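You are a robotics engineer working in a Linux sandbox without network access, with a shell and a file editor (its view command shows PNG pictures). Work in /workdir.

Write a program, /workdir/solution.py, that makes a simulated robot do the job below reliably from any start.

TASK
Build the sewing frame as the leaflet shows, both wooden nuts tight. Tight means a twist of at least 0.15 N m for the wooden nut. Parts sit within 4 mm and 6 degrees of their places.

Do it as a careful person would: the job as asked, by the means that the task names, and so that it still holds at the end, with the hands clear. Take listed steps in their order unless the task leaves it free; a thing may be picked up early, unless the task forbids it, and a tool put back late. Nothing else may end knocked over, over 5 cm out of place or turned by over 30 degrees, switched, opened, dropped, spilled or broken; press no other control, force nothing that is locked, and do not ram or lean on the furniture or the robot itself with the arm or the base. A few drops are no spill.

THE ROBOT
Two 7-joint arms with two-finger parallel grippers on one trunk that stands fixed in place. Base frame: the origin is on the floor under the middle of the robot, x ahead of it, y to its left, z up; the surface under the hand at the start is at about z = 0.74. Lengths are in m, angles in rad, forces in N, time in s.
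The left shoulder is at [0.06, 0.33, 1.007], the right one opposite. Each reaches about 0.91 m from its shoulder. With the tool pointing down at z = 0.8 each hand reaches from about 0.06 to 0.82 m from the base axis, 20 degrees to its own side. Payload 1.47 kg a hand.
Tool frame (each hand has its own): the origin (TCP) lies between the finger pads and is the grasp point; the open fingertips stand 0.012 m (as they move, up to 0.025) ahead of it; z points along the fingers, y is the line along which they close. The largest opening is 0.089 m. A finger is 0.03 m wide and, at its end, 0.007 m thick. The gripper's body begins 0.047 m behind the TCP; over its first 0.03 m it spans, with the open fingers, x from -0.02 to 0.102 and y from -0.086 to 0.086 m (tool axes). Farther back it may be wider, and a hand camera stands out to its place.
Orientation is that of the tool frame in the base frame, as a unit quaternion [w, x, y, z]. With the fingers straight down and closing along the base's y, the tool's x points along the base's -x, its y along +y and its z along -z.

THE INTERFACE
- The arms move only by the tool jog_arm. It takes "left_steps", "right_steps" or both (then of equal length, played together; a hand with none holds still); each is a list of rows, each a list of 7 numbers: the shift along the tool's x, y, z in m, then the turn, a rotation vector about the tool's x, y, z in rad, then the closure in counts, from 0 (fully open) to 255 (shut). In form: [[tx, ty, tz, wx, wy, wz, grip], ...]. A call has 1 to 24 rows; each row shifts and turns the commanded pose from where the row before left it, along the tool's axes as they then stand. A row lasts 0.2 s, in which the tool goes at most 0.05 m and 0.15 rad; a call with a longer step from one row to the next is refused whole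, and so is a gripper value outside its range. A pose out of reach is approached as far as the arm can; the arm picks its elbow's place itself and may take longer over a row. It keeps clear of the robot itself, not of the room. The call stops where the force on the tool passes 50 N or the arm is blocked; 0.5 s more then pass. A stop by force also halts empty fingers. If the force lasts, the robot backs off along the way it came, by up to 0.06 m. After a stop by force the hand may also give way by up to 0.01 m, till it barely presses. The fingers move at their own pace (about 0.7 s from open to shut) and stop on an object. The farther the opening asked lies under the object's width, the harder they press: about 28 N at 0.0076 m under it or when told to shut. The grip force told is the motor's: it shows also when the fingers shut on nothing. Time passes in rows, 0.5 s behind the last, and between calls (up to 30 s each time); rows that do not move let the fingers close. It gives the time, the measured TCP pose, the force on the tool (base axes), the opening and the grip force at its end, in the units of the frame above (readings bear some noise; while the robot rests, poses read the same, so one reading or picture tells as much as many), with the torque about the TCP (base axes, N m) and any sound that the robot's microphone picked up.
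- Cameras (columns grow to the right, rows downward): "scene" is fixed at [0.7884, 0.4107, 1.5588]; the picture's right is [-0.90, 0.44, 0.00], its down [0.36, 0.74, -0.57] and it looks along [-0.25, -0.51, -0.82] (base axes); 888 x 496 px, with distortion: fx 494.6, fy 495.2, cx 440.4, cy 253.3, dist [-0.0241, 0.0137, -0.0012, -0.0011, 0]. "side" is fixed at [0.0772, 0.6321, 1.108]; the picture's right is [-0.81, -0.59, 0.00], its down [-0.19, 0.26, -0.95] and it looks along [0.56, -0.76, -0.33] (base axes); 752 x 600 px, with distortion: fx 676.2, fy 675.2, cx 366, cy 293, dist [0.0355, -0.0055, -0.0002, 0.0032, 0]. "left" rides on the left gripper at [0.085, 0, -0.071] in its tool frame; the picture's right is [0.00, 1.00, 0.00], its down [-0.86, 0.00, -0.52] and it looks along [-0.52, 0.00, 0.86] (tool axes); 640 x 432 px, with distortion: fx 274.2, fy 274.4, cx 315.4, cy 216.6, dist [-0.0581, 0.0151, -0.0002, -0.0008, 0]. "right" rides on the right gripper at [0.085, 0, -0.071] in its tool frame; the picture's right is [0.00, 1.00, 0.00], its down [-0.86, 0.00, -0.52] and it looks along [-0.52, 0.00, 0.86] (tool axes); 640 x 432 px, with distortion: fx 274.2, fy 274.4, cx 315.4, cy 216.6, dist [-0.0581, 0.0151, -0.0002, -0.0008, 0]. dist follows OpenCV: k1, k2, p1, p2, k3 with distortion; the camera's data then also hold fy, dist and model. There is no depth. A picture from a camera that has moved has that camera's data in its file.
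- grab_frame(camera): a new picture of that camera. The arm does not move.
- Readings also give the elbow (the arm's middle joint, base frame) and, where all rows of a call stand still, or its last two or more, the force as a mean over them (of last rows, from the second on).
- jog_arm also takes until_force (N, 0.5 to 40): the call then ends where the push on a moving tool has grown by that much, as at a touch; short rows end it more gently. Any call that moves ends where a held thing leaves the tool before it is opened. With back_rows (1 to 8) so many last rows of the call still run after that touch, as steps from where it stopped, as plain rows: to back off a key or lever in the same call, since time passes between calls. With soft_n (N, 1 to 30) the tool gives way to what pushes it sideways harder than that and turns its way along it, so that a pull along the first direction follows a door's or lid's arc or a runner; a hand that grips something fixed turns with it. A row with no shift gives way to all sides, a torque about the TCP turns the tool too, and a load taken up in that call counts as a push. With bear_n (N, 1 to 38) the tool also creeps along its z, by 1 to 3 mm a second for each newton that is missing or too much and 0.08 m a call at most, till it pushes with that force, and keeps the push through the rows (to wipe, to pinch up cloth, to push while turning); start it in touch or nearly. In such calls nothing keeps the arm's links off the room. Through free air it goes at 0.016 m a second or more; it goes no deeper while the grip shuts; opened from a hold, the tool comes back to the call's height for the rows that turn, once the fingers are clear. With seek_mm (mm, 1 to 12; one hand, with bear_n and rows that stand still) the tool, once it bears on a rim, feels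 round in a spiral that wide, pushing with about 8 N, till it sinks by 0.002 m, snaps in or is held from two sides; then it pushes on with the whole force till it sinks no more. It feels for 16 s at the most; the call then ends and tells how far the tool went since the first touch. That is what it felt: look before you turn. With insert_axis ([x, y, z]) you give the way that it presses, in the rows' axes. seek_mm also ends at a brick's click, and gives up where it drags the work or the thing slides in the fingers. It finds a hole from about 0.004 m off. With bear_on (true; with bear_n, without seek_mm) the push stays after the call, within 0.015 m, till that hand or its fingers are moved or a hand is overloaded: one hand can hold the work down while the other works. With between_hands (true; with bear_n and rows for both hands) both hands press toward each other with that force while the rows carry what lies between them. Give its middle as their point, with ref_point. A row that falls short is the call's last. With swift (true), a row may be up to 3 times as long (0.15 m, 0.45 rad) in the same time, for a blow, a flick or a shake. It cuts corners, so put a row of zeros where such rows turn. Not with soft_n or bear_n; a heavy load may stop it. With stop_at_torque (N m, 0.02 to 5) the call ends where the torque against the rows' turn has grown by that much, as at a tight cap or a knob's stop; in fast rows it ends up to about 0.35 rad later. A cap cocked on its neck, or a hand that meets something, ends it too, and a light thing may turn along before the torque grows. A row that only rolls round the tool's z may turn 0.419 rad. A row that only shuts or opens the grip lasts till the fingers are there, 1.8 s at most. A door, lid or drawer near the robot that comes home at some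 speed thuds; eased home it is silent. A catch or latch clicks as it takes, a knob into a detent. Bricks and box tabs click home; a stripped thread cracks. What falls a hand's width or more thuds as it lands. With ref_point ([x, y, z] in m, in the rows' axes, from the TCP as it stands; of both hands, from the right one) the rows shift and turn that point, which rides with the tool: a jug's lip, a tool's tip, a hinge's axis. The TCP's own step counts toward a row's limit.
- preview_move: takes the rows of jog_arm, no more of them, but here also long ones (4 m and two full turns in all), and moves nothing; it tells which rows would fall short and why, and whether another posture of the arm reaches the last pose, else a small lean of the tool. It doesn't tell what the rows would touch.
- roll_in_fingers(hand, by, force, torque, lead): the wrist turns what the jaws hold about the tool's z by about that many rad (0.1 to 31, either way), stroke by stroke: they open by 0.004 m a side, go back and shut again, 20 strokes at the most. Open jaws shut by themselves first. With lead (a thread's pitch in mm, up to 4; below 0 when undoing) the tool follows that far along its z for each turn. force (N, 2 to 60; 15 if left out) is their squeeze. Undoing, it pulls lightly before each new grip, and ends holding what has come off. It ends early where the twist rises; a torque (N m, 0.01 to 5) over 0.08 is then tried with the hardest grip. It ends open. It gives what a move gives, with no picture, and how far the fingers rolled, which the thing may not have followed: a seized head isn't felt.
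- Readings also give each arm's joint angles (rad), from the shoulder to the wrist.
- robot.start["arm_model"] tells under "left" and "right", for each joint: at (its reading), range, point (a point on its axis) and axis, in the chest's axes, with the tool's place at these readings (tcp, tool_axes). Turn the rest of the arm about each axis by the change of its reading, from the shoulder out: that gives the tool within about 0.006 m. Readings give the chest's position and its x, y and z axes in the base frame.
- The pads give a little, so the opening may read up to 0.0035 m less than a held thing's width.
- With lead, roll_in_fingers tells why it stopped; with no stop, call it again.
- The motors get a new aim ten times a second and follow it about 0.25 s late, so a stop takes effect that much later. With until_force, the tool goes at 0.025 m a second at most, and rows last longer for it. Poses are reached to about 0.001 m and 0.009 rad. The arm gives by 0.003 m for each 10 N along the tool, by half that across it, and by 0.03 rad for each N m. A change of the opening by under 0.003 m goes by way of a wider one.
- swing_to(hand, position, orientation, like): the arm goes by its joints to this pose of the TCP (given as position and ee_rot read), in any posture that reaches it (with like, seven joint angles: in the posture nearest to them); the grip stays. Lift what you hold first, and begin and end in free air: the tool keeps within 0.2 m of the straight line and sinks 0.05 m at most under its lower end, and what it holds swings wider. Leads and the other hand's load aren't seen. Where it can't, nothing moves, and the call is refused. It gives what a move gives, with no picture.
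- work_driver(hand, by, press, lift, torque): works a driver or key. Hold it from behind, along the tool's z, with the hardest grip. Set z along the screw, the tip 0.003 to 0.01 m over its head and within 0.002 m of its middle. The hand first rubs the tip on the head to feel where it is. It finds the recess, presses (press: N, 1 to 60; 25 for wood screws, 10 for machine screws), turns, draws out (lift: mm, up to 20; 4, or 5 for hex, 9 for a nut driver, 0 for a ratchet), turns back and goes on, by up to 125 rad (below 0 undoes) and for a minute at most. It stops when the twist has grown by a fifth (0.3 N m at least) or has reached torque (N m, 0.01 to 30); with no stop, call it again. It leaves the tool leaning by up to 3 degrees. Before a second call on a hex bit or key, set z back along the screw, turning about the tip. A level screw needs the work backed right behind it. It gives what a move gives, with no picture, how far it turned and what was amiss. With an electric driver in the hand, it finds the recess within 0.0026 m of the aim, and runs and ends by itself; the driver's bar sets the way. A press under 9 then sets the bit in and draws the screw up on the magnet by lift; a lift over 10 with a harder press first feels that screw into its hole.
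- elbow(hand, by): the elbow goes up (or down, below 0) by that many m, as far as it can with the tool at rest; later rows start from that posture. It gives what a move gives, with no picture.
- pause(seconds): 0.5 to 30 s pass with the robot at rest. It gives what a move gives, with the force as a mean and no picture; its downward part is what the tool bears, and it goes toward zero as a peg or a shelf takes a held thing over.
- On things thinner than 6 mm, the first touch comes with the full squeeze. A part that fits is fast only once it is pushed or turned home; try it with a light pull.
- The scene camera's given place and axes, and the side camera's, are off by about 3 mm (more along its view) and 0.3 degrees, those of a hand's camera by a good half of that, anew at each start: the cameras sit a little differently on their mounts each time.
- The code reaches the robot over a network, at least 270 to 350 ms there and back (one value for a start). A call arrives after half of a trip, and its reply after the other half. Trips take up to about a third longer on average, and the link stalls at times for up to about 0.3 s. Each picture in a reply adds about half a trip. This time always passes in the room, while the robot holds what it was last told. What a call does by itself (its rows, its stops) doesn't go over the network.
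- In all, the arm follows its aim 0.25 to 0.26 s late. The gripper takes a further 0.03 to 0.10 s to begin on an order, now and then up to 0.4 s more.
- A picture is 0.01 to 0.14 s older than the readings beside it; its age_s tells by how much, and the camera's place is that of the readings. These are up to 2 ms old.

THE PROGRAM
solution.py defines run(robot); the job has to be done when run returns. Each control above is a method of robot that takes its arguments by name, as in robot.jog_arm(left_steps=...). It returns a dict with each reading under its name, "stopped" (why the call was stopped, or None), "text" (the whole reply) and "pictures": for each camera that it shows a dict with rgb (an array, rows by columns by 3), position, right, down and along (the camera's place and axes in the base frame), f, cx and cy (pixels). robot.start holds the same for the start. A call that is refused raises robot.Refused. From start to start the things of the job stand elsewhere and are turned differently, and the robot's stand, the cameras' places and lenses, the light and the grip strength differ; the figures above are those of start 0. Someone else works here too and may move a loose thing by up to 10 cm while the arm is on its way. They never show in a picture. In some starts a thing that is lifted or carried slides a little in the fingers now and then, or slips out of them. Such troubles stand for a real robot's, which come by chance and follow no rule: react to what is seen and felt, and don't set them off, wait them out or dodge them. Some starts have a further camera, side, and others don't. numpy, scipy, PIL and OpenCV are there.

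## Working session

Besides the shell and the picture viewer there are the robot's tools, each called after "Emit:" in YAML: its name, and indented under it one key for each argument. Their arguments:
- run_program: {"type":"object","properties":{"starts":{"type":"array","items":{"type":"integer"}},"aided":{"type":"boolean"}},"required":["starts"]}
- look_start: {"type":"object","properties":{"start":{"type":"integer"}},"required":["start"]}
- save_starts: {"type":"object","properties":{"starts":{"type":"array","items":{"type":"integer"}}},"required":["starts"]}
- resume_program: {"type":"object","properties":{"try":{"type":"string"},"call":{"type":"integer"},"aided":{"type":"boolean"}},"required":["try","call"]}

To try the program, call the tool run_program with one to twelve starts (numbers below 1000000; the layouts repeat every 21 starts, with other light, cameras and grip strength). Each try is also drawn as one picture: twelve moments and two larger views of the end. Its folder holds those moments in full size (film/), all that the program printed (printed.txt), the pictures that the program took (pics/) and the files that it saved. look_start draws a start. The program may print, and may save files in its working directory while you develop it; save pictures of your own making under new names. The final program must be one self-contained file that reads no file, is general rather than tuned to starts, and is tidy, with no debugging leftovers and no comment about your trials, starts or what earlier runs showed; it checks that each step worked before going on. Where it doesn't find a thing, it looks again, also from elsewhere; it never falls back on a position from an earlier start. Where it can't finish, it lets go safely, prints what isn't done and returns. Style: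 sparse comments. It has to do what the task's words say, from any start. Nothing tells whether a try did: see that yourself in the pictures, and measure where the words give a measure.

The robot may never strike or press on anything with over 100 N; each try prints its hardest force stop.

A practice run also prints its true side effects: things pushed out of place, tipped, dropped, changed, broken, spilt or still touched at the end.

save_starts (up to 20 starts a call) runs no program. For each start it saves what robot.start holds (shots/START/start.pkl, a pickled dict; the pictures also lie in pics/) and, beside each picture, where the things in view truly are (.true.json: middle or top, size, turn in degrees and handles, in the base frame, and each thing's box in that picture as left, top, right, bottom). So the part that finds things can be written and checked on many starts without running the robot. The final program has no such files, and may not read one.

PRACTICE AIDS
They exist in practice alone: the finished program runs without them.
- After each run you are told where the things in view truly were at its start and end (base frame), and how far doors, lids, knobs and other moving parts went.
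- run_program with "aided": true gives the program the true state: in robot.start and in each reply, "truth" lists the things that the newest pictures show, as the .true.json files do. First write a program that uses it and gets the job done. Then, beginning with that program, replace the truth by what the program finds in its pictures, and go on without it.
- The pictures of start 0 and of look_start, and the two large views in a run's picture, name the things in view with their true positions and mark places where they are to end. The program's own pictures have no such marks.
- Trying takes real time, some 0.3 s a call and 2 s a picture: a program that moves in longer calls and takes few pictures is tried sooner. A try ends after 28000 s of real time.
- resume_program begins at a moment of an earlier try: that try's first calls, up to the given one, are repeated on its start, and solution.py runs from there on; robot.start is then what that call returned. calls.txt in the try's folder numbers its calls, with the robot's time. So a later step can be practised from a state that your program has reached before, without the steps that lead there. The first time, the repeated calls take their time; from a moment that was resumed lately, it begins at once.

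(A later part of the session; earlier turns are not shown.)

Emit:
run_program:
  starts: [63,64,65,67,68,69,70,71,73,75,79,83]
  aided: true

```text
start 63: the program ran to its end; ended at 5596 s after 2053 calls; force stops 0; side effects: cord peg on the floor; picture: runs/026_start63/film.png
truly, at the start (base frame, m): frame bed middle [0.61, -0.02, 0.755], turned -89.0 degrees; upright middle [0.752, -0.016, 0.828], turned -149.0 degrees; upright middle [0.779, 0.228, 0.828], turned 9.0 degrees; crossbar middle [0.493, -0.023, 0.748], turned -88.0 degrees; gate strip middle [0.421, 0.046, 0.751], turned 93.0 degrees; sewing key middle [0.443, -0.25, 0.777], turned -84.0 degrees; cord peg middle [0.731, -0.083, 0.763], turned -124.0 degrees; sewing key middle [0.487, -0.245, 0.777], turned -84.0 degrees; cord peg middle [0.569, -0.325, 0.763], turned -122.0 degrees; sewing key middle [0.53, -0.241, 0.777], turned -84.0 degrees; cord peg middle [0.588, -0.202, 0.77], turned 84.0 degrees; wooden nut middle [0.474, 0.167, 0.747], turned -144.0 degrees; wooden nut middle [0.46, 0.244, 0.747], turned 35.0 degrees; peg block middle [0.552, -0.238, 0.757], turned -84.0 degrees; upright block middle [0.645, 0.185, 0.755], turned -90.0 degrees; miniature book middle [0.585, 0.315, 0.749], turned -87.0 degrees
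truly, at the end (base frame, m): frame bed middle [0.61, -0.019, 0.755], turned -89.0 degrees; upright middle [0.59, -0.135, 0.836], turned -1.0 degrees; upright middle [0.587, 0.095, 0.836], turned -1.0 degrees; crossbar middle [0.589, -0.019, 0.898], turned -89.0 degrees; gate strip middle [0.565, -0.02, 0.769], turned 91.0 degrees; sewing key middle [0.601, -0.019, 0.773], turned -89.0 degrees; cord peg middle [0.59, -0.074, 0.903], turned -119.0 degrees; sewing key middle [0.599, 0.036, 0.773], turned -89.0 degrees; cord peg middle [0.797, -0.384, 0.008], turned 68.0 degrees; sewing key middle [0.602, -0.075, 0.773], turned -89.0 degrees; cord peg middle [0.589, -0.019, 0.903], turned 102.0 degrees; wooden nut middle [0.591, -0.135, 0.913], turned -159.0 degrees; wooden nut middle [0.587, 0.095, 0.913], turned 7.0 degrees; peg block middle [0.552, -0.239, 0.757], turned -83.0 degrees; brown mailer right front ear middle [0.456, 0.493, 0.741], turned to -0.0 degrees (shut 90.0, open 0.0); brown mailer right inner wall middle [0.535, 0.419, 0.741], turned to -0.0 degrees (shut 90.0, open 0.0)
truly, parts that move: brown mailer right front ear turns from 90 (shut) to 0 (open) degrees: -0 at the start, -0 to -0 on the way, -0 at the end; brown mailer right inner wall turns from 90 (shut) to 0 (open) degrees: -0 at the start, -0 to -0 on the way, -0 at the end; brown mailer right wall top turns from 90 (shut) to 0 (open) degrees: -0 at the start, -0 to -0 on the way, -0 at the end; cover of the sketches book turns from 0 (shut) to 178 (open) degrees: -0 at the start, -0 to -0 on the way, -0 at the end; cover of the day book book turns from 0 (shut) to 178 (open) degrees: -0 at the start, -0 to -0 on the way, -0 at the end; brown mailer right lid wing turns from 90 (shut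) to 0 (open) degrees: 0 at the start, 0 to 0 on the way, 0 at the end; brown mailer right back ear turns from 90 (shut) to 0 (open) degrees: 0 at the start, 0 to 0 on the way, 0 at the end; brown mailer tuck flap turns from 90 (shut) to 0 (open) degrees: -0 at the start, -0 to -0 on the way, -0 at the end
Trouble: the strip was dropped on purpose.
Trouble: the upright was dropped on purpose.
Trouble: the peg was dropped on purpose.
Trouble: no loose peg was found.
Trouble: no loose peg was found.
Trouble: no loose peg was found.
Trouble: no loose peg was found.
Trouble: no loose peg was found.
Trouble: no loose peg was found.
Trouble: no loose peg was found.
Trouble: no loose peg was found.
Trouble: no loose peg was found.
Not fitted: 1 x peg
VERDICT BAD worst 54.6 [('peg', 55, 0)]

start 64: the program ran to its end; ended at 2271 s after 998 calls; force stops 0; side effects: none; picture: runs/026_start64/film.png
truly, at the start (base frame, m): frame bed middle [0.64, -0.071, 0.755], turned -96.0 degrees; upright middle [0.494, 0.227, 0.828], turned 176.0 degrees; upright middle [0.646, 0.201, 0.828], turned -25.0 degrees; crossbar middle [0.504, -0.081, 0.748], turned -86.0 degrees; gate strip middle [0.448, -0.153, 0.751], turned -85.0 degrees; sewing key middle [0.475, -0.29, 0.777], turned -90.0 degrees; cord peg middle [0.667, -0.26, 0.771], turned -174.0 degrees; sewing key middle [0.519, -0.29, 0.777], turned -90.0 degrees; cord peg middle [0.655, -0.363, 0.763], turned 81.0 degrees; sewing key middle [0.563, -0.29, 0.777], turned -90.0 degrees; cord peg middle [0.512, -0.245, 0.763], turned 48.0 degrees; wooden nut middle [0.48, 0.139, 0.747], turned 175.0 degrees; wooden nut middle [0.432, -0.004, 0.747], turned 132.0 degrees; upright block middle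 [0.645, 0.135, 0.755], turned -90.0 degrees; peg block middle [0.585, -0.29, 0.757], turned -90.0 degrees; miniature book middle [0.585, 0.265, 0.749], turned -87.0 degrees
truly, at the end (base frame, m): frame bed middle [0.64, -0.071, 0.755], turned -96.0 degrees; upright middle [0.607, -0.183, 0.836], turned 172.0 degrees; upright middle [0.629, 0.046, 0.836], turned -8.0 degrees; crossbar middle [0.618, -0.068, 0.898], turned -96.0 degrees; gate strip middle [0.595, -0.067, 0.769], turned -96.0 degrees; sewing key middle [0.63, -0.07, 0.773], turned -96.0 degrees; cord peg middle [0.624, -0.013, 0.903], turned -170.0 degrees; sewing key middle [0.624, -0.125, 0.773], turned 84.0 degrees; cord peg middle [0.618, -0.068, 0.903], turned 75.0 degrees; sewing key middle [0.635, -0.016, 0.773], turned 84.0 degrees; cord peg middle [0.613, -0.123, 0.903], turned 43.0 degrees; wooden nut middle [0.629, 0.046, 0.913], turned 141.0 degrees; wooden nut middle [0.607, -0.183, 0.913], turned 101.0 degrees; brown mailer right front ear middle [0.456, 0.443, 0.741], turned to -0.0 degrees (shut 90.0, open 0.0); brown mailer right inner wall middle [0.535, 0.369, 0.741], turned to -0.0 degrees (shut 90.0, open 0.0); brown mailer right wall top middle [0.535, 0.4, 0.741], turned to -0.0 degrees (shut 90.0, open 0.0)
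truly, parts that move: brown mailer right front ear turns from 90 (shut) to 0 (open) degrees: -0 at the start, -0 to -0 on the way, -0 at the end; brown mailer right inner wall turns from 90 (shut) to 0 (open) degrees: -0 at the start, -0 to -0 on the way, -0 at the end; brown mailer right wall top turns from 90 (shut) to 0 (open) degrees: -0 at the start, -0 to -0 on the way, -0 at the end; brown mailer right outer wall turns from 90 (shut) to 0 (open) degrees: -0 at the start, -0 to -0 on the way, -0 at the end; cover of the sketches book turns from 0 (shut) to 178 (open) degrees: -0 at the start, -0 to -0 on the way, -0 at the end; cover of the day book book turns from 0 (shut) to 178 (open) degrees: -0 at the start, -0 to -0 on the way, -0 at the end; brown mailer right lid wing turns from 90 (shut) to 0 (open) degrees: 0 at the start, 0 to 0 on the way, 0 at the end
Trouble: the key was dropped on purpose.
Trouble: the key was dropped on purpose.
Trouble: the peg was dropped on purpose.
Trouble: the hands didn't meet well.
Trouble: the hands didn't meet well.
Trouble: the hands didn't meet well.
Trouble: the hands didn't meet well.
Trouble: the hands didn't meet well.
The sewing frame is built.
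VERDICT ok worst 1.3 []

start 65: the program ran to its end; ended at 1810 s after 848 calls; force stops 0; side effects: none; picture: runs/026_start65/film.png
truly, at the start (base frame, m): frame bed middle [0.424, -0.024, 0.755], turned -88.0 degrees; upright middle [0.54, 0.049, 0.828], turned -9.0 degrees; upright middle [0.555, 0.301, 0.828], turned -103.0 degrees; crossbar middle [0.308, 0.004, 0.748], turned -89.0 degrees; gate strip middle [0.224, 0.072, 0.751], turned -80.0 degrees; sewing key middle [0.247, -0.267, 0.777], turned -86.0 degrees; cord peg middle [0.616, -0.316, 0.763], turned -75.0 degrees; sewing key middle [0.291, -0.264, 0.777], turned -86.0 degrees; cord peg middle [0.32, -0.164, 0.763], turned -98.0 degrees; sewing key middle [0.334, -0.261, 0.777], turned -86.0 degrees; cord peg middle [0.242, -0.145, 0.763], turned 143.0 degrees; wooden nut middle [0.286, 0.272, 0.747], turned 164.0 degrees; wooden nut middle [0.302, 0.183, 0.747], turned -75.0 degrees; frame leaflet middle [0.685, -0.018, 0.873], turned -90.0 degrees; upright block middle [0.445, 0.185, 0.755], turned -90.0 degrees; peg block middle [0.356, -0.26, 0.757], turned -86.0 degrees
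truly, at the end (base frame, m): frame bed middle [0.424, -0.024, 0.755], turned -88.0 degrees; upright middle [0.407, -0.139, 0.836], turned 0.0 degrees; upright middle [0.399, 0.09, 0.836], turned -90.0 degrees; crossbar middle [0.403, -0.025, 0.898], turned -88.0 degrees; gate strip middle [0.38, -0.026, 0.769], turned -88.0 degrees; sewing key middle [0.415, -0.024, 0.773], turned -88.0 degrees; cord peg middle [0.403, -0.025, 0.903], turned -58.0 degrees; sewing key middle [0.412, 0.03, 0.773], turned -88.0 degrees; cord peg middle [0.405, -0.079, 0.903], turned -124.0 degrees; sewing key middle [0.416, -0.079, 0.773], turned -87.0 degrees; cord peg middle [0.401, 0.031, 0.903], turned 115.0 degrees; wooden nut middle [0.4, 0.09, 0.913], turned 108.0 degrees; wooden nut middle [0.408, -0.139, 0.913], turned -171.0 degrees; peg block middle [0.356, -0.26, 0.757], turned -86.0 degrees; miniature book middle [0.385, 0.315, 0.749], turned -87.0 degrees; brown mailer right inner wall middle [0.335, 0.419, 0.741], turned to -0.0 degrees (shut 90.0, open 0.0)
truly, parts that move: brown mailer right inner wall turns from 90 (shut) to 0 (open) degrees: -0 at the start, -0 to -0 on the way, -0 at the end; cover of the sketches book turns from 0 (shut) to 178 (open) degrees: -0 at the start, -0 to -0 on the way, -0 at the end; cover of the day book book turns from 0 (shut) to 178 (open) degrees: -0 at the start, -0 to -0 on the way, -0 at the end; brown mailer right wall top turns from 90 (shut) to 0 (open) degrees: -0 at the start, -0 to -0 on the way, -0 at the end; brown mailer right lid wing turns from 90 (shut) to 0 (open) degrees: 0 at the start, 0 to 0 on the way, 0 at the end
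Trouble: the strip isn't where it was.
Trouble: the upright was dropped on purpose.
Trouble: the nut was dropped on purpose.
Trouble: the peg was dropped on purpose.
The sewing frame is built.
VERDICT ok worst 2.3 []

start 67: the program ran to its end; ended at 1919 s after 873 calls; force stops 0; side effects: none; picture: runs/026_start67/film.png
truly, at the start (base frame, m): frame bed middle [0.616, -0.047, 0.755], turned -91.0 degrees; upright middle [0.759, -0.098, 0.828], turned -94.0 degrees; upright middle [0.758, 0.191, 0.828], turned -66.0 degrees; crossbar middle [0.497, -0.063, 0.748], turned -94.0 degrees; gate strip middle [0.448, 0.028, 0.751], turned 89.0 degrees; sewing key middle [0.427, -0.26, 0.777], turned -91.0 degrees; cord peg middle [0.417, -0.209, 0.763], turned -8.0 degrees; sewing key middle [0.471, -0.261, 0.777], turned -91.0 degrees; cord peg middle [0.764, -0.312, 0.763], turned -156.0 degrees; sewing key middle [0.515, -0.262, 0.777], turned -91.0 degrees; cord peg middle [0.72, -0.326, 0.763], turned 57.0 degrees; wooden nut middle [0.454, 0.237, 0.747], turned -47.0 degrees; wooden nut middle [0.734, 0.069, 0.747], turned -15.0 degrees; peg block middle [0.537, -0.263, 0.757], turned -91.0 degrees; upright block middle [0.645, 0.185, 0.755], turned -90.0 degrees; cover of the sketches book middle [0.308, -0.615, 0.771], turned to -0.0 degrees (shut 0.0, open 178.0)
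truly, at the end (base frame, m): frame bed middle [0.616, -0.046, 0.755], turned -91.0 degrees; upright middle [0.593, -0.161, 0.836], turned -93.0 degrees; upright middle [0.595, 0.069, 0.836], turned -93.0 degrees; crossbar middle [0.595, -0.046, 0.898], turned -90.0 degrees; gate strip middle [0.571, -0.046, 0.769], turned 89.0 degrees; sewing key middle [0.606, 0.008, 0.773], turned -91.0 degrees; cord peg middle [0.594, -0.101, 0.903], turned -9.0 degrees; sewing key middle [0.606, -0.102, 0.773], turned -91.0 degrees; cord peg middle [0.595, -0.045, 0.903], turned -157.0 degrees; sewing key middle [0.606, -0.046, 0.773], turned -90.0 degrees; cord peg middle [0.643, -0.328, 0.748], turned -91.0 degrees; wooden nut middle [0.595, 0.069, 0.913], turned -80.0 degrees; wooden nut middle [0.593, -0.161, 0.913], turned 52.0 degrees; peg block middle [0.537, -0.263, 0.757], turned -91.0 degrees; brown mailer right front ear middle [0.456, 0.493, 0.741], turned to -0.0 degrees (shut 90.0, open 0.0); brown mailer right inner wall middle [0.535, 0.419, 0.741], turned to -0.0 degrees (shut 90.0, open 0.0)
truly, parts that move: cover of the sketches book turns from 0 (shut) to 178 (open) degrees: -0 at the start, -0 to -0 on the way, -0 at the end; brown mailer right front ear turns from 90 (shut) to 0 (open) degrees: -0 at the start, -0 to -0 on the way, -0 at the end; brown mailer right inner wall turns from 90 (shut) to 0 (open) degrees: -0 at the start, -0 to -0 on the way, -0 at the end; cover of the day book book turns from 0 (shut) to 178 (open) degrees: -0 at the start, -0 to -0 on the way, -0 at the end; brown mailer right wall top turns from 90 (shut) to 0 (open) degrees: -0 at the start, -0 to -0 on the way, -0 at the end; brown mailer right lid wing turns from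 90 (shut) to 0 (open) degrees: 0 at the start, 0 to 0 on the way, 0 at the end
Trouble: the peg was dropped on purpose.
Trouble: the peg was dropped on purpose.
Trouble: the peg isn't where it was.
Trouble: the peg isn't where it was.
Trouble: the peg isn't where it was.
Trouble: the peg isn't where it was.
Trouble: the peg isn't where it was.
Not fitted: 1 x peg
VERDICT BAD worst 54.2 [('peg', 54, 0)]

start 68: the program ran to its end; ended at 1970 s after 860 calls; force stops 0; side effects: none; picture: runs/026_start68/film.png
truly, at the start (base frame, m): frame bed middle [0.65, -0.09, 0.755], turned -89.0 degrees; upright middle [0.727, 0.217, 0.828], turned -80.0 degrees; upright middle [0.496, 0.222, 0.828], turned -48.0 degrees; crossbar middle [0.548, -0.08, 0.748], turned -90.0 degrees; gate strip middle [0.474, -0.14, 0.751], turned -88.0 degrees; sewing key middle [0.494, -0.321, 0.777], turned -79.0 degrees; cord peg middle [0.789, -0.105, 0.763], turned -45.0 degrees; sewing key middle [0.537, -0.313, 0.777], turned -79.0 degrees; cord peg middle [0.589, -0.382, 0.763], turned 129.0 degrees; sewing key middle [0.581, -0.305, 0.777], turned -79.0 degrees; cord peg middle [0.806, -0.229, 0.763], turned 138.0 degrees; wooden nut middle [0.564, 0.129, 0.747], turned -30.0 degrees; wooden nut middle [0.486, 0.025, 0.747], turned -41.0 degrees; peg block middle [0.602, -0.3, 0.757], turned -79.0 degrees; miniature book middle [0.635, 0.265, 0.749], turned -87.0 degrees; upright block middle [0.695, 0.135, 0.755], turned -90.0 degrees
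truly, at the end (base frame, m): frame bed middle [0.65, -0.09, 0.755], turned -89.0 degrees; upright middle [0.626, 0.025, 0.836], turned -91.0 degrees; upright middle [0.631, -0.206, 0.836], turned -91.0 degrees; crossbar middle [0.628, -0.09, 0.898], turned -89.0 degrees; gate strip middle [0.606, -0.091, 0.769], turned -89.0 degrees; sewing key middle [0.639, -0.036, 0.773], turned -89.0 degrees; cord peg middle [0.655, -0.056, 0.793], turned -15.0 degrees; sewing key middle [0.64, -0.09, 0.773], turned -89.0 degrees; cord peg middle [0.63, -0.145, 0.903], turned 131.0 degrees; sewing key middle [0.642, -0.146, 0.773], turned -88.0 degrees; cord peg middle [0.629, -0.09, 0.903], turned -175.0 degrees; wooden nut middle [0.631, -0.206, 0.913], turned -83.0 degrees; wooden nut middle [0.626, 0.025, 0.913], turned -26.0 degrees; brown mailer right front ear middle [0.506, 0.442, 0.741], turned to -0.0 degrees (shut 90.0, open 0.0); endpaper sheet middle [0.06, -0.665, 1.06]; peg block middle [0.602, -0.301, 0.757], turned -79.0 degrees
truly, parts that move: brown mailer right front ear turns from 90 (shut) to 0 (open) degrees: -0 at the start, -0 to -0 on the way, -0 at the end; brown mailer right inner wall turns from 90 (shut) to 0 (open) degrees: -0 at the start, -0 to -0 on the way, -0 at the end; brown mailer right wall top turns from 90 (shut) to 0 (open) degrees: -0 at the start, -0 to -0 on the way, -0 at the end; cover of the sketches book turns from 0 (shut) to 178 (open) degrees: -0 at the start, -0 to -0 on the way, -0 at the end; cover of the day book book turns from 0 (shut) to 178 (open) degrees: -0 at the start, -0 to -0 on the way, -0 at the end
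Trouble: the strip was dropped on purpose.
Trouble: the nut was dropped on purpose.
Trouble: the peg was dropped on purpose.
Trouble: no hand can take the peg.
Trouble: no hand can take the peg.
Trouble: no hand can take the peg.
Trouble: no hand can take the peg.
Trouble: no hand can take the peg.
Trouble: no hand can take the peg.
Trouble: no hand can take the peg.
Trouble: no hand can take the peg.
Not fitted: 1 x peg
VERDICT BAD worst 54.5 [('peg', 55, 0)]

start 69: the program ran to its end; ended at 1920 s after 862 calls; force stops 0; side effects: none; picture: runs/026_start69/film.png
truly, at the start (base frame, m): frame bed middle [0.651, -0.079, 0.755], turned -91.0 degrees; upright middle [0.51, 0.143, 0.828], turned 129.0 degrees; upright middle [0.809, 0.158, 0.828], turned -147.0 degrees; crossbar middle [0.533, -0.082, 0.748], turned -91.0 degrees; gate strip middle [0.49, -0.08, 0.751], turned -90.0 degrees; sewing key middle [0.527, -0.28, 0.777], turned -92.0 degrees; cord peg middle [0.479, -0.21, 0.763], turned 25.0 degrees; sewing key middle [0.571, -0.281, 0.777], turned -92.0 degrees; cord peg middle [0.591, -0.342, 0.763], turned -18.0 degrees; sewing key middle [0.615, -0.282, 0.777], turned -92.0 degrees; cord peg middle [0.869, -0.311, 0.763], turned 31.0 degrees; wooden nut middle [0.583, 0.194, 0.747], turned -4.0 degrees; wooden nut middle [0.528, 0.262, 0.747], turned 55.0 degrees; miniature book middle [0.635, 0.265, 0.749], turned -87.0 degrees; upright block middle [0.695, 0.135, 0.755], turned -90.0 degrees; brown mailer right inner wall middle [0.585, 0.369, 0.741], turned to -0.0 degrees (shut 90.0, open 0.0)
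truly, at the end (base frame, m): frame bed middle [0.651, -0.079, 0.755], turned -91.0 degrees; upright middle [0.631, 0.036, 0.836], turned 177.0 degrees; upright middle [0.627, -0.194, 0.836], turned -4.0 degrees; crossbar middle [0.629, -0.078, 0.898], turned -91.0 degrees; gate strip middle [0.606, -0.078, 0.769], turned -91.0 degrees; sewing key middle [0.641, -0.024, 0.773], turned -91.0 degrees; cord peg middle [0.63, -0.079, 0.903], turned 23.0 degrees; sewing key middle [0.64, -0.134, 0.773], turned -91.0 degrees; cord peg middle [0.628, -0.134, 0.903], turned -18.0 degrees; sewing key middle [0.641, -0.08, 0.773], turned -91.0 degrees; cord peg middle [0.63, -0.023, 0.903], turned 73.0 degrees; wooden nut middle [0.627, -0.194, 0.913], turned -79.0 degrees; wooden nut middle [0.631, 0.036, 0.913], turned 45.0 degrees; brown mailer right front ear middle [0.506, 0.442, 0.741], turned to -0.0 degrees (shut 90.0, open 0.0); endpaper sheet middle [0.06, -0.665, 1.06]
truly, parts that move: brown mailer right inner wall turns from 90 (shut) to 0 (open) degrees: -0 at the start, -0 to -0 on the way, -0 at the end; brown mailer right front ear turns from 90 (shut) to 0 (open) degrees: -0 at the start, -0 to -0 on the way, -0 at the end; brown mailer right wall top turns from 90 (shut) to 0 (open) degrees: -0 at the start, -0 to -0 on the way, -0 at the end; cover of the sketches book turns from 0 (shut) to 178 (open) degrees: -0 at the start, -0 to -0 on the way, -0 at the end; cover of the day book book turns from 0 (shut) to 178 (open) degrees: -0 at the start, -0 to -0 on the way, -0 at the end; brown mailer right lid wing turns from 90 (shut) to 0 (open) degrees: 0 at the start, 0 to 0 on the way, 0 at the end
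Trouble: the upright was dropped on purpose.
Trouble: the fingers missed the upright.
Trouble: the upright was dropped on purpose.
Trouble: no hand can take the peg.
Trouble: the peg was dropped on purpose.
The sewing frame is built.
VERDICT ok worst 1.2 []

start 70: the program ran to its end; ended at 1677 s after 695 calls; force stops 0; side effects: none; picture: runs/026_start70/film.png
truly, at the start (base frame, m): frame bed middle [0.635, -0.078, 0.755], turned -91.0 degrees; upright middle [0.744, 0.066, 0.828], turned -136.0 degrees; upright middle [0.684, 0.219, 0.828], turned -142.0 degrees; crossbar middle [0.495, -0.124, 0.748], turned -90.0 degrees; gate strip middle [0.421, 0.005, 0.751], turned -99.0 degrees; sewing key middle [0.461, -0.307, 0.777], turned -89.0 degrees; cord peg middle [0.539, -0.044, 0.763], turned 96.0 degrees; sewing key middle [0.505, -0.306, 0.777], turned -89.0 degrees; cord peg middle [0.729, -0.197, 0.763], turned -112.0 degrees; sewing key middle [0.549, -0.305, 0.777], turned -89.0 degrees; cord peg middle [0.491, -0.364, 0.763], turned 163.0 degrees; wooden nut middle [0.437, 0.146, 0.747], turned -97.0 degrees; wooden nut middle [0.512, 0.059, 0.747], turned -83.0 degrees; miniature book middle [0.585, 0.265, 0.749], turned -87.0 degrees; upright block middle [0.645, 0.135, 0.755], turned -90.0 degrees; peg block middle [0.571, -0.305, 0.757], turned -89.0 degrees
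truly, at the end (base frame, m): frame bed middle [0.635, -0.078, 0.755], turned -91.0 degrees; upright middle [0.61, -0.192, 0.836], turned 176.0 degrees; upright middle [0.616, 0.037, 0.836], turned 176.0 degrees; crossbar middle [0.613, -0.078, 0.898], turned -92.0 degrees; gate strip middle [0.59, -0.077, 0.769], turned -91.0 degrees; sewing key middle [0.626, -0.023, 0.773], turned -91.0 degrees; cord peg middle [0.613, -0.078, 0.903], turned 94.0 degrees; sewing key middle [0.624, -0.078, 0.773], turned -91.0 degrees; cord peg middle [0.615, -0.023, 0.903], turned -113.0 degrees; sewing key middle [0.623, -0.133, 0.773], turned -92.0 degrees; cord peg middle [0.612, -0.133, 0.903], turned -165.0 degrees; wooden nut middle [0.616, 0.037, 0.913], turned -100.0 degrees; wooden nut middle [0.61, -0.192, 0.913], turned -122.0 degrees; brown mailer right front ear middle [0.456, 0.443, 0.741], turned to -0.0 degrees (shut 90.0, open 0.0); brown mailer right inner wall middle [0.535, 0.369, 0.741], turned to -0.0 degrees (shut 90.0, open 0.0); peg block middle [0.571, -0.305, 0.757], turned -89.0 degrees
truly, parts that move: brown mailer right front ear turns from 90 (shut) to 0 (open) degrees: -0 at the start, -0 to -0 on the way, -0 at the end; brown mailer right inner wall turns from 90 (shut) to 0 (open) degrees: -0 at the start, -0 to -0 on the way, -0 at the end; brown mailer right wall top turns from 90 (shut) to 0 (open) degrees: -0 at the start, -0 to -0 on the way, -0 at the end; cover of the sketches book turns from 0 (shut) to 178 (open) degrees: -0 at the start, -0 to -0 on the way, -0 at the end; cover of the day book book turns from 0 (shut) to 178 (open) degrees: -0 at the start, -0 to -0 on the way, -0 at the end
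Trouble: the upright was dropped on purpose.
Trouble: the nut was dropped on purpose.
Trouble: the peg was dropped on purpose.
The sewing frame is built.
VERDICT ok worst 1.0 []

start 71: the program ran to its end; ended at 1454 s after 583 calls; force stops 0; side effects: none; picture: runs/026_start71/film.png
truly, at the start (base frame, m): frame bed middle [0.612, -0.14, 0.755], turned -93.0 degrees; upright middle [0.732, 0.007, 0.828], turned 105.0 degrees; upright middle [0.698, 0.213, 0.828], turned 41.0 degrees; crossbar middle [0.502, -0.113, 0.748], turned -93.0 degrees; gate strip middle [0.433, -0.079, 0.751], turned -81.0 degrees; sewing key middle [0.45, -0.364, 0.777], turned -85.0 degrees; cord peg middle [0.472, -0.284, 0.763], turned 37.0 degrees; sewing key middle [0.494, -0.361, 0.777], turned -85.0 degrees; cord peg middle [0.412, -0.197, 0.763], turned 46.0 degrees; sewing key middle [0.538, -0.357, 0.777], turned -85.0 degrees; cord peg middle [0.803, -0.337, 0.763], turned 61.0 degrees; wooden nut middle [0.509, 0.087, 0.747], turned 146.0 degrees; wooden nut middle [0.437, 0.09, 0.747], turned -43.0 degrees; peg block middle [0.56, -0.355, 0.757], turned -85.0 degrees; upright block middle [0.645, 0.085, 0.755], turned -90.0 degrees; miniature book middle [0.585, 0.215, 0.749], turned -87.0 degrees
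truly, at the end (base frame, m): frame bed middle [0.612, -0.14, 0.755], turned -93.0 degrees; upright middle [0.585, -0.254, 0.836], turned 85.0 degrees; upright middle [0.596, -0.025, 0.836], turned -95.0 degrees; crossbar middle [0.591, -0.14, 0.898], turned -93.0 degrees; gate strip middle [0.567, -0.138, 0.769], turned -93.0 degrees; sewing key middle [0.605, -0.085, 0.773], turned -93.0 degrees; cord peg middle [0.589, -0.195, 0.903], turned 35.0 degrees; sewing key middle [0.602, -0.14, 0.773], turned -93.0 degrees; cord peg middle [0.593, -0.085, 0.903], turned 28.0 degrees; sewing key middle [0.599, -0.194, 0.773], turned -93.0 degrees; cord peg middle [0.591, -0.14, 0.903], turned 118.0 degrees; wooden nut middle [0.585, -0.254, 0.913], turned 173.0 degrees; wooden nut middle [0.596, -0.025, 0.913], turned -85.0 degrees; brown mailer right front ear middle [0.456, 0.393, 0.741], turned to -0.0 degrees (shut 90.0, open 0.0); brown mailer right inner wall middle [0.535, 0.319, 0.741], turned to -0.0 degrees (shut 90.0, open 0.0); brown mailer right wall top middle [0.535, 0.35, 0.741], turned to -0.0 degrees (shut 90.0, open 0.0)
truly, parts that move: cover of the sketches book turns from 0 (shut) to 178 (open) degrees: -0 at the start, -0 to -0 on the way, -0 at the end; brown mailer right front ear turns from 90 (shut) to 0 (open) degrees: -0 at the start, -0 to -0 on the way, -0 at the end; brown mailer right inner wall turns from 90 (shut) to 0 (open) degrees: -0 at the start, -0 to -0 on the way, -0 at the end; brown mailer right wall top turns from 90 (shut) to 0 (open) degrees: -0 at the start, -0 to -0 on the way, -0 at the end; cover of the day book book turns from 0 (shut) to 178 (open) degrees: -0 at the start, -0 to -0 on the way, -0 at the end; brown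 mailer right lid wing turns from 90 (shut) to 0 (open) degrees: 0 at the start, 0 to 0 on the way, 0 at the end
Trouble: the upright was dropped on purpose.
Trouble: the crossbar was dropped on purpose.
Trouble: the nut was dropped on purpose.
The sewing frame is built.
VERDICT ok worst 2.0 []

start 73: the program ran to its end; ended at 1554 s after 694 calls; force stops 0; side effects: none; picture: runs/026_start73/film.png
truly, at the start (base frame, m): frame bed middle [0.705, -0.022, 0.755], turned -88.0 degrees; upright middle [0.81, 0.119, 0.828], turned 8.0 degrees; upright middle [0.839, 0.209, 0.828], turned 57.0 degrees; crossbar middle [0.596, -0.037, 0.748], turned -92.0 degrees; gate strip middle [0.548, -0.028, 0.751], turned -88.0 degrees; sewing key middle [0.617, -0.23, 0.777], turned -91.0 degrees; cord peg middle [0.564, -0.227, 0.763], turned -131.0 degrees; sewing key middle [0.661, -0.231, 0.777], turned -91.0 degrees; cord peg middle [0.839, 0.077, 0.763], turned -94.0 degrees; sewing key middle [0.705, -0.232, 0.777], turned -91.0 degrees; cord peg middle [0.519, -0.279, 0.763], turned -33.0 degrees; wooden nut middle [0.542, 0.256, 0.747], turned -10.0 degrees; wooden nut middle [0.627, 0.235, 0.747], turned 23.0 degrees; miniature book middle [0.685, 0.315, 0.749], turned -87.0 degrees; upright block middle [0.745, 0.185, 0.755], turned -90.0 degrees
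truly, at the end (base frame, m): frame bed middle [0.704, -0.022, 0.755], turned -88.0 degrees; upright middle [0.81, 0.119, 0.828], turned 8.0 degrees; upright middle [0.558, 0.121, 0.755], turned -45.0 degrees; crossbar middle [0.596, -0.037, 0.748], turned -92.0 degrees; gate strip middle [0.659, -0.023, 0.769], turned -88.0 degrees; sewing key middle [0.692, 0.033, 0.773], turned -88.0 degrees; cord peg middle [0.564, -0.227, 0.763], turned -131.0 degrees; sewing key middle [0.694, -0.023, 0.773], turned -88.0 degrees; sewing key middle [0.695, -0.077, 0.773], turned -89.0 degrees; cord peg middle [0.519, -0.279, 0.763], turned -33.0 degrees; wooden nut middle [0.542, 0.256, 0.747], turned -10.0 degrees; wooden nut middle [0.627, 0.235, 0.747], turned 23.0 degrees; endpaper sheet middle [0.11, -0.615, 1.06]
truly, parts that move: brown mailer right inner wall turns from 90 (shut) to 0 (open) degrees: -0 at the start, -0 to -0 on the way, -0 at the end; cover of the sketches book turns from 0 (shut) to 178 (open) degrees: -0 at the start, -0 to -0 on the way, -0 at the end; cover of the day book book turns from 0 (shut) to 178 (open) degrees: -0 at the start, -0 to -0 on the way, -0 at the end; brown mailer right front ear turns from 90 (shut) to 0 (open) degrees: -0 at the start, -0 to -0 on the way, -0 at the end; brown mailer right wall top turns from 90 (shut) to 0 (open) degrees: -0 at the start, -0 to -0 on the way, -0 at the end; brown mailer right back ear turns from 90 (shut) to 0 (open) degrees: 0 at the start, 0 to 0 on the way, 0 at the end; brown mailer right lid wing turns from 90 (shut) to 0 (open) degrees: 0 at the start, 0 to 0 on the way, 0 at the end
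Trouble: the strip was dropped on purpose.
Trouble: the upright was dropped on purpose.
Trouble: the hands didn't meet well.
Not fitted: 2 x upright, 1 x crossbar, 2 x nut, 3 x peg
VERDICT BAD worst 412.0 [('upright', 134, 0), ('upright', 285, 0), ('crossbar', 174, 0), ('nut', 225, 0), ('nut', 412, 0), ('peg', 216, 0), ('peg', 233, 0), ('peg', 237, 0)]

start 75: the program ran to its end; ended at 2988 s after 1196 calls; force stops 0; side effects: cord peg on the floor; picture: runs/026_start75/film.png
truly, at the start (base frame, m): frame bed middle [0.711, -0.095, 0.755], turned -89.0 degrees; upright middle [0.574, 0.231, 0.828], turned 9.0 degrees; upright middle [0.613, 0.177, 0.828], turned 44.0 degrees; crossbar middle [0.606, -0.035, 0.748], turned -93.0 degrees; gate strip middle [0.544, -0.15, 0.751], turned -97.0 degrees; sewing key middle [0.534, -0.304, 0.777], turned -96.0 degrees; cord peg middle [0.606, -0.244, 0.763], turned 44.0 degrees; sewing key middle [0.577, -0.309, 0.777], turned -96.0 degrees; cord peg middle [0.82, -0.11, 0.763], turned -91.0 degrees; sewing key middle [0.621, -0.313, 0.777], turned -96.0 degrees; cord peg middle [0.503, -0.131, 0.763], turned 20.0 degrees; wooden nut middle [0.835, -0.045, 0.747], turned 86.0 degrees; wooden nut middle [0.532, -0.005, 0.747], turned 143.0 degrees; peg block middle [0.643, -0.316, 0.757], turned -96.0 degrees; cover of the sketches book middle [0.408, -0.665, 0.771], turned to -0.0 degrees (shut 0.0, open 178.0); notebook middle [0.406, -0.665, 0.764], turned 0.0 degrees
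truly, at the end (base frame, m): frame bed middle [0.711, -0.096, 0.755], turned -89.0 degrees; upright middle [0.687, 0.019, 0.836], turned -1.0 degrees; upright middle [0.692, -0.211, 0.836], turned -1.0 degrees; crossbar middle [0.689, -0.096, 0.898], turned -89.0 degrees; gate strip middle [0.666, -0.097, 0.769], turned -89.0 degrees; sewing key middle [0.702, -0.096, 0.773], turned -89.0 degrees; cord peg middle [0.69, -0.151, 0.903], turned 75.0 degrees; sewing key middle [0.7, -0.04, 0.773], turned -89.0 degrees; cord peg middle [0.689, -0.096, 0.903], turned -30.0 degrees; sewing key middle [0.702, -0.151, 0.773], turned -89.0 degrees; cord peg middle [0.244, -0.036, 0.008], turned -111.0 degrees; wooden nut middle [0.687, 0.019, 0.913], turned 3.0 degrees; wooden nut middle [0.692, -0.211, 0.913], turned 138.0 degrees; endpaper sheet middle [0.11, -0.665, 1.06]; brown mailer right front ear middle [0.556, 0.443, 0.741], turned to -0.0 degrees (shut 90.0, open 0.0)
truly, parts that move: cover of the sketches book turns from 0 (shut) to 178 (open) degrees: -0 at the start, -0 to -0 on the way, -0 at the end; brown mailer right front ear turns from 90 (shut) to 0 (open) degrees: -0 at the start, -0 to -0 on the way, -0 at the end; brown mailer right inner wall turns from 90 (shut) to 0 (open) degrees: -0 at the start, -0 to -0 on the way, -0 at the end; brown mailer right wall top turns from 90 (shut) to 0 (open) degrees: -0 at the start, -0 to -0 on the way, -0 at the end; cover of the day book book turns from 0 (shut) to 178 (open) degrees: -0 at the start, -0 to -0 on the way, -0 at the end; brown mailer right lid wing turns from 90 (shut) to 0 (open) degrees: 0 at the start, 0 to 0 on the way, 0 at the end
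Trouble: the strip was dropped on purpose.
Trouble: the peg was dropped on purpose.
Trouble: the peg was dropped on purpose.
Trouble: the peg isn't where it was.
Trouble: no loose peg was found.
Trouble: no hand can take the peg.
Trouble: the peg isn't where it was.
Trouble: no loose peg was found.
Trouble: no loose peg was found.
Not fitted: 1 x peg
VERDICT BAD worst 54.6 [('peg', 55, 0)]

start 79: the program ran to its end; ended at 1482 s after 597 calls; force stops 0; side effects: none; picture: runs/026_start79/film.png
truly, at the start (base frame, m): frame bed middle [0.603, -0.005, 0.755], turned -89.0 degrees; upright middle [0.707, 0.266, 0.828], turned -140.0 degrees; upright middle [0.63, 0.249, 0.828], turned 94.0 degrees; crossbar middle [0.485, -0.04, 0.748], turned -93.0 degrees; gate strip middle [0.417, -0.073, 0.751], turned -88.0 degrees; sewing key middle [0.435, -0.236, 0.777], turned -91.0 degrees; cord peg middle [0.732, -0.061, 0.763], turned 21.0 degrees; sewing key middle [0.479, -0.236, 0.777], turned -91.0 degrees; cord peg middle [0.73, -0.157, 0.763], turned -128.0 degrees; sewing key middle [0.523, -0.237, 0.777], turned -91.0 degrees; cord peg middle [0.725, 0.046, 0.763], turned -175.0 degrees; wooden nut middle [0.433, 0.154, 0.747], turned -9.0 degrees; wooden nut middle [0.501, 0.184, 0.747], turned -137.0 degrees; peg block middle [0.545, -0.237, 0.757], turned -91.0 degrees; upright block middle [0.645, 0.185, 0.755], turned -90.0 degrees; miniature book middle [0.585, 0.315, 0.749], turned -87.0 degrees
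truly, at the end (base frame, m): frame bed middle [0.603, -0.005, 0.755], turned -89.0 degrees; upright middle [0.579, 0.11, 0.836], turned -91.0 degrees; upright middle [0.583, -0.12, 0.836], turned 88.0 degrees; crossbar middle [0.58, -0.006, 0.898], turned -89.0 degrees; gate strip middle [0.558, -0.005, 0.769], turned -89.0 degrees; sewing key middle [0.592, 0.05, 0.773], turned -89.0 degrees; cord peg middle [0.58, -0.005, 0.903], turned 136.0 degrees; sewing key middle [0.593, -0.005, 0.773], turned -89.0 degrees; cord peg middle [0.579, 0.049, 0.903], turned -97.0 degrees; sewing key middle [0.594, -0.06, 0.773], turned -89.0 degrees; cord peg middle [0.581, -0.06, 0.903], turned 97.0 degrees; wooden nut middle [0.583, -0.12, 0.913], turned -30.0 degrees; wooden nut middle [0.579, 0.11, 0.913], turned -163.0 degrees; peg block middle [0.545, -0.237, 0.757], turned -91.0 degrees; brown mailer right front ear middle [0.456, 0.493, 0.741], turned to -0.0 degrees (shut 90.0, open 0.0); brown mailer right inner wall middle [0.535, 0.419, 0.741], turned to -0.0 degrees (shut 90.0, open 0.0)
truly, parts that move: brown mailer right front ear turns from 90 (shut) to 0 (open) degrees: -0 at the start, -0 to -0 on the way, -0 at the end; brown mailer right inner wall turns from 90 (shut) to 0 (open) degrees: -0 at the start, -0 to -0 on the way, -0 at the end; brown mailer right wall top turns from 90 (shut) to 0 (open) degrees: -0 at the start, -0 to -0 on the way, -0 at the end; cover of the sketches book turns from 0 (shut) to 178 (open) degrees: -0 at the start, -0 to -0 on the way, -0 at the end; cover of the day book book turns from 0 (shut) to 178 (open) degrees: -0 at the start, -0 to -0 on the way, -0 at the end; brown mailer right lid wing turns from 90 (shut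) to 0 (open) degrees: 0 at the start, 0 to 0 on the way, 0 at the end
Trouble: the strip slipped out.
Trouble: the upright was dropped on purpose.
Trouble: the crossbar was dropped on purpose.
Trouble: the peg was dropped on purpose.
The sewing frame is built.
VERDICT ok worst 1.3 []

start 83: the program ran to its end; ended at 4749 s after 1691 calls; force stops 0; side effects: cord peg on the floor; picture: runs/026_start83/film.png
truly, at the start (base frame, m): frame bed middle [0.522, -0.059, 0.755], turned -90.0 degrees; upright middle [0.581, 0.105, 0.768], turned -124.0 degrees; upright middle [0.423, 0.199, 0.828], turned -86.0 degrees; crossbar middle [0.394, -0.015, 0.748], turned -92.0 degrees; gate strip middle [0.32, -0.035, 0.751], turned -92.0 degrees; sewing key middle [0.332, -0.246, 0.777], turned -90.0 degrees; cord peg middle [0.635, -0.117, 0.763], turned -46.0 degrees; sewing key middle [0.376, -0.245, 0.777], turned -90.0 degrees; cord peg middle [0.316, -0.169, 0.763], turned -100.0 degrees; sewing key middle [0.42, -0.245, 0.777], turned -90.0 degrees; cord peg middle [0.38, -0.323, 0.763], turned -81.0 degrees; wooden nut middle [0.375, 0.269, 0.747], turned 67.0 degrees; wooden nut middle [0.653, 0.146, 0.747], turned -10.0 degrees; peg block middle [0.442, -0.245, 0.757], turned -90.0 degrees; upright block middle [0.543, 0.172, 0.755], turned -89.0 degrees; miniature book middle [0.485, 0.315, 0.749], turned -87.0 degrees
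truly, at the end (base frame, m): frame bed middle [0.522, -0.059, 0.755], turned -90.0 degrees; upright middle [0.5, -0.174, 0.836], turned 178.0 degrees; upright middle [0.5, 0.056, 0.836], turned -92.0 degrees; crossbar middle [0.501, -0.058, 0.898], turned -90.0 degrees; gate strip middle [0.478, -0.059, 0.769], turned -90.0 degrees; sewing key middle [0.513, -0.059, 0.773], turned -90.0 degrees; cord peg middle [0.501, -0.058, 0.903], turned -46.0 degrees; sewing key middle [0.512, -0.004, 0.773], turned -90.0 degrees; cord peg middle [0.439, -0.141, 0.008], turned -107.0 degrees; sewing key middle [0.512, -0.114, 0.773], turned -89.0 degrees; cord peg middle [0.5, -0.113, 0.903], turned -80.0 degrees; wooden nut middle [0.5, 0.056, 0.913], turned 45.0 degrees; wooden nut middle [0.5, -0.174, 0.913], turned 1.0 degrees; peg block middle [0.442, -0.245, 0.757], turned -90.0 degrees; miniature book middle [0.485, 0.315, 0.749], turned -87.0 degrees; brown mailer right inner wall middle [0.435, 0.419, 0.741], turned to -0.0 degrees (shut 90.0, open 0.0)
truly, parts that move: brown mailer right inner wall turns from 90 (shut) to 0 (open) degrees: -0 at the start, -0 to -0 on the way, -0 at the end; cover of the sketches book turns from 0 (shut) to 178 (open) degrees: -0 at the start, -0 to -0 on the way, -0 at the end; cover of the day book book turns from 0 (shut) to 178 (open) degrees: -0 at the start, -0 to -0 on the way, -0 at the end; brown mailer right wall top turns from 90 (shut) to 0 (open) degrees: -0 at the start, -0 to -0 on the way, -0 at the end; brown mailer right front ear turns from 90 (shut) to 0 (open) degrees: -0 at the start, -0 to -0 on the way, -0 at the end; brown mailer right lid wing turns from 90 (shut) to 0 (open) degrees: 0 at the start,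 0 to 0 on the way, 0 at the end
Trouble: the key was dropped on purpose.
Trouble: the upright was dropped on purpose.
Trouble: the peg was dropped on purpose.
Trouble: no loose peg was found.
Trouble: no loose peg was found.
Trouble: no loose peg was found.
Trouble: no loose peg was found.
Trouble: no loose peg was found.
Trouble: no loose peg was found.
Trouble: no loose peg was found.
Trouble: no loose peg was found.
Not fitted: 1 x peg
VERDICT BAD worst 54.0 [('peg', 54, 0)]
```

```bash
cd /workdir; ls; cp -r src src_026; wc -l src/*; cat lg.sh; cat mk.sh; cat mkd.sh
```

```text
dev.py
e23.py
e25.py
e26.py
e27.py
e28.py
e29.py
e30.py
ed.py
exp.py
exp1.py
exp2.py
exp3.py
exp4.py
forces.py
geo.py
lg.sh
lib0.py
mk.sh
mkd.sh
mv.py
pics
rs.py
runs
shots
solution.py
src
src_018
src_019
src_021
src_022
src_023
src_025
start0
t1.py
t10.py
t11.py
t12.py
t13.py
t14.py
t15.py
t16.py
t17.py
t18.py
t19.py
t2.py
t20.py
t21.py
t22.py
t23.py
t24.py
t25.py
t26.py
t27.py
t3.py
t4.py
t5.py
t6.py
t7.py
t8.py
t9.py
tr.py
v
x_drop.py
x_ins.py
   217 src/a_geom.py
   241 src/b_fit.py
   179 src/c_find.py
   186 src/d_arm.py
   160 src/e_grip.py
   193 src/f_hand.py
   372 src/g_job.py
   468 src/h_build.py
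    98 src/z_dev.py
  2114 total
#!/bin/bash
# compact log: drop plain travel rows
grep -v "^    mount\|^    =" runs/$1*/log.txt | grep -v "^  #[0-9]* t[0-9]* jog_ . n[0-9]*  \[[^|]*q7 [-0-9.]* *$" | grep -v "^  #[0-9]* t[0-9]* swin [^|]*q7 [-0-9.]* *$" | sed "s/true-belief/e/; s/q3 [-0-9.]* q7 [-0-9.]*//; s/the force on the tool changed by as much as was asked.*/touch/; s/{'until_force'://; s/jog_ //; s/stopped in row//; s/(left hand)//; s/(right hand)//; s/ M\[[^]]*\]//; s/stops so far: [0-9]* *|*//" | grep -v "^> let_go  $\|^< let_go  $\|^> inspect\|^> leave\|^< leave\|^> insert" | cut -c1-${2:-200}
#!/bin/bash
# mk.sh: development build; mk.sh final: the clean file
cd /workdir
if [ "$1" = final ]; then cat src/[a-y]_*.py > solution.py; else cat src/[a-z]_*.py > solution.py; fi
python -c "import ast;ast.parse(open('solution.py').read())"
#!/bin/bash
# mkd.sh COUNT AT starts... : dev build with forced drops on these (saved) starts; none = all
cd /workdir; ./mk.sh; c=$1; at=$2; shift 2
python - "$c" "$at" "$@" >> solution.py <<'P'
import sys,pickle
keys=[tuple(pickle.load(open(f'shots/{s}/start.pkl','rb'))['left_position']) for s in sys.argv[3:]]
print(f'\nDROP_COUNT={sys.argv[1]}; DROP_AT={sys.argv[2]}; DROP_KEYS={keys}')
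print(open('x_drop.py').read())
P
```

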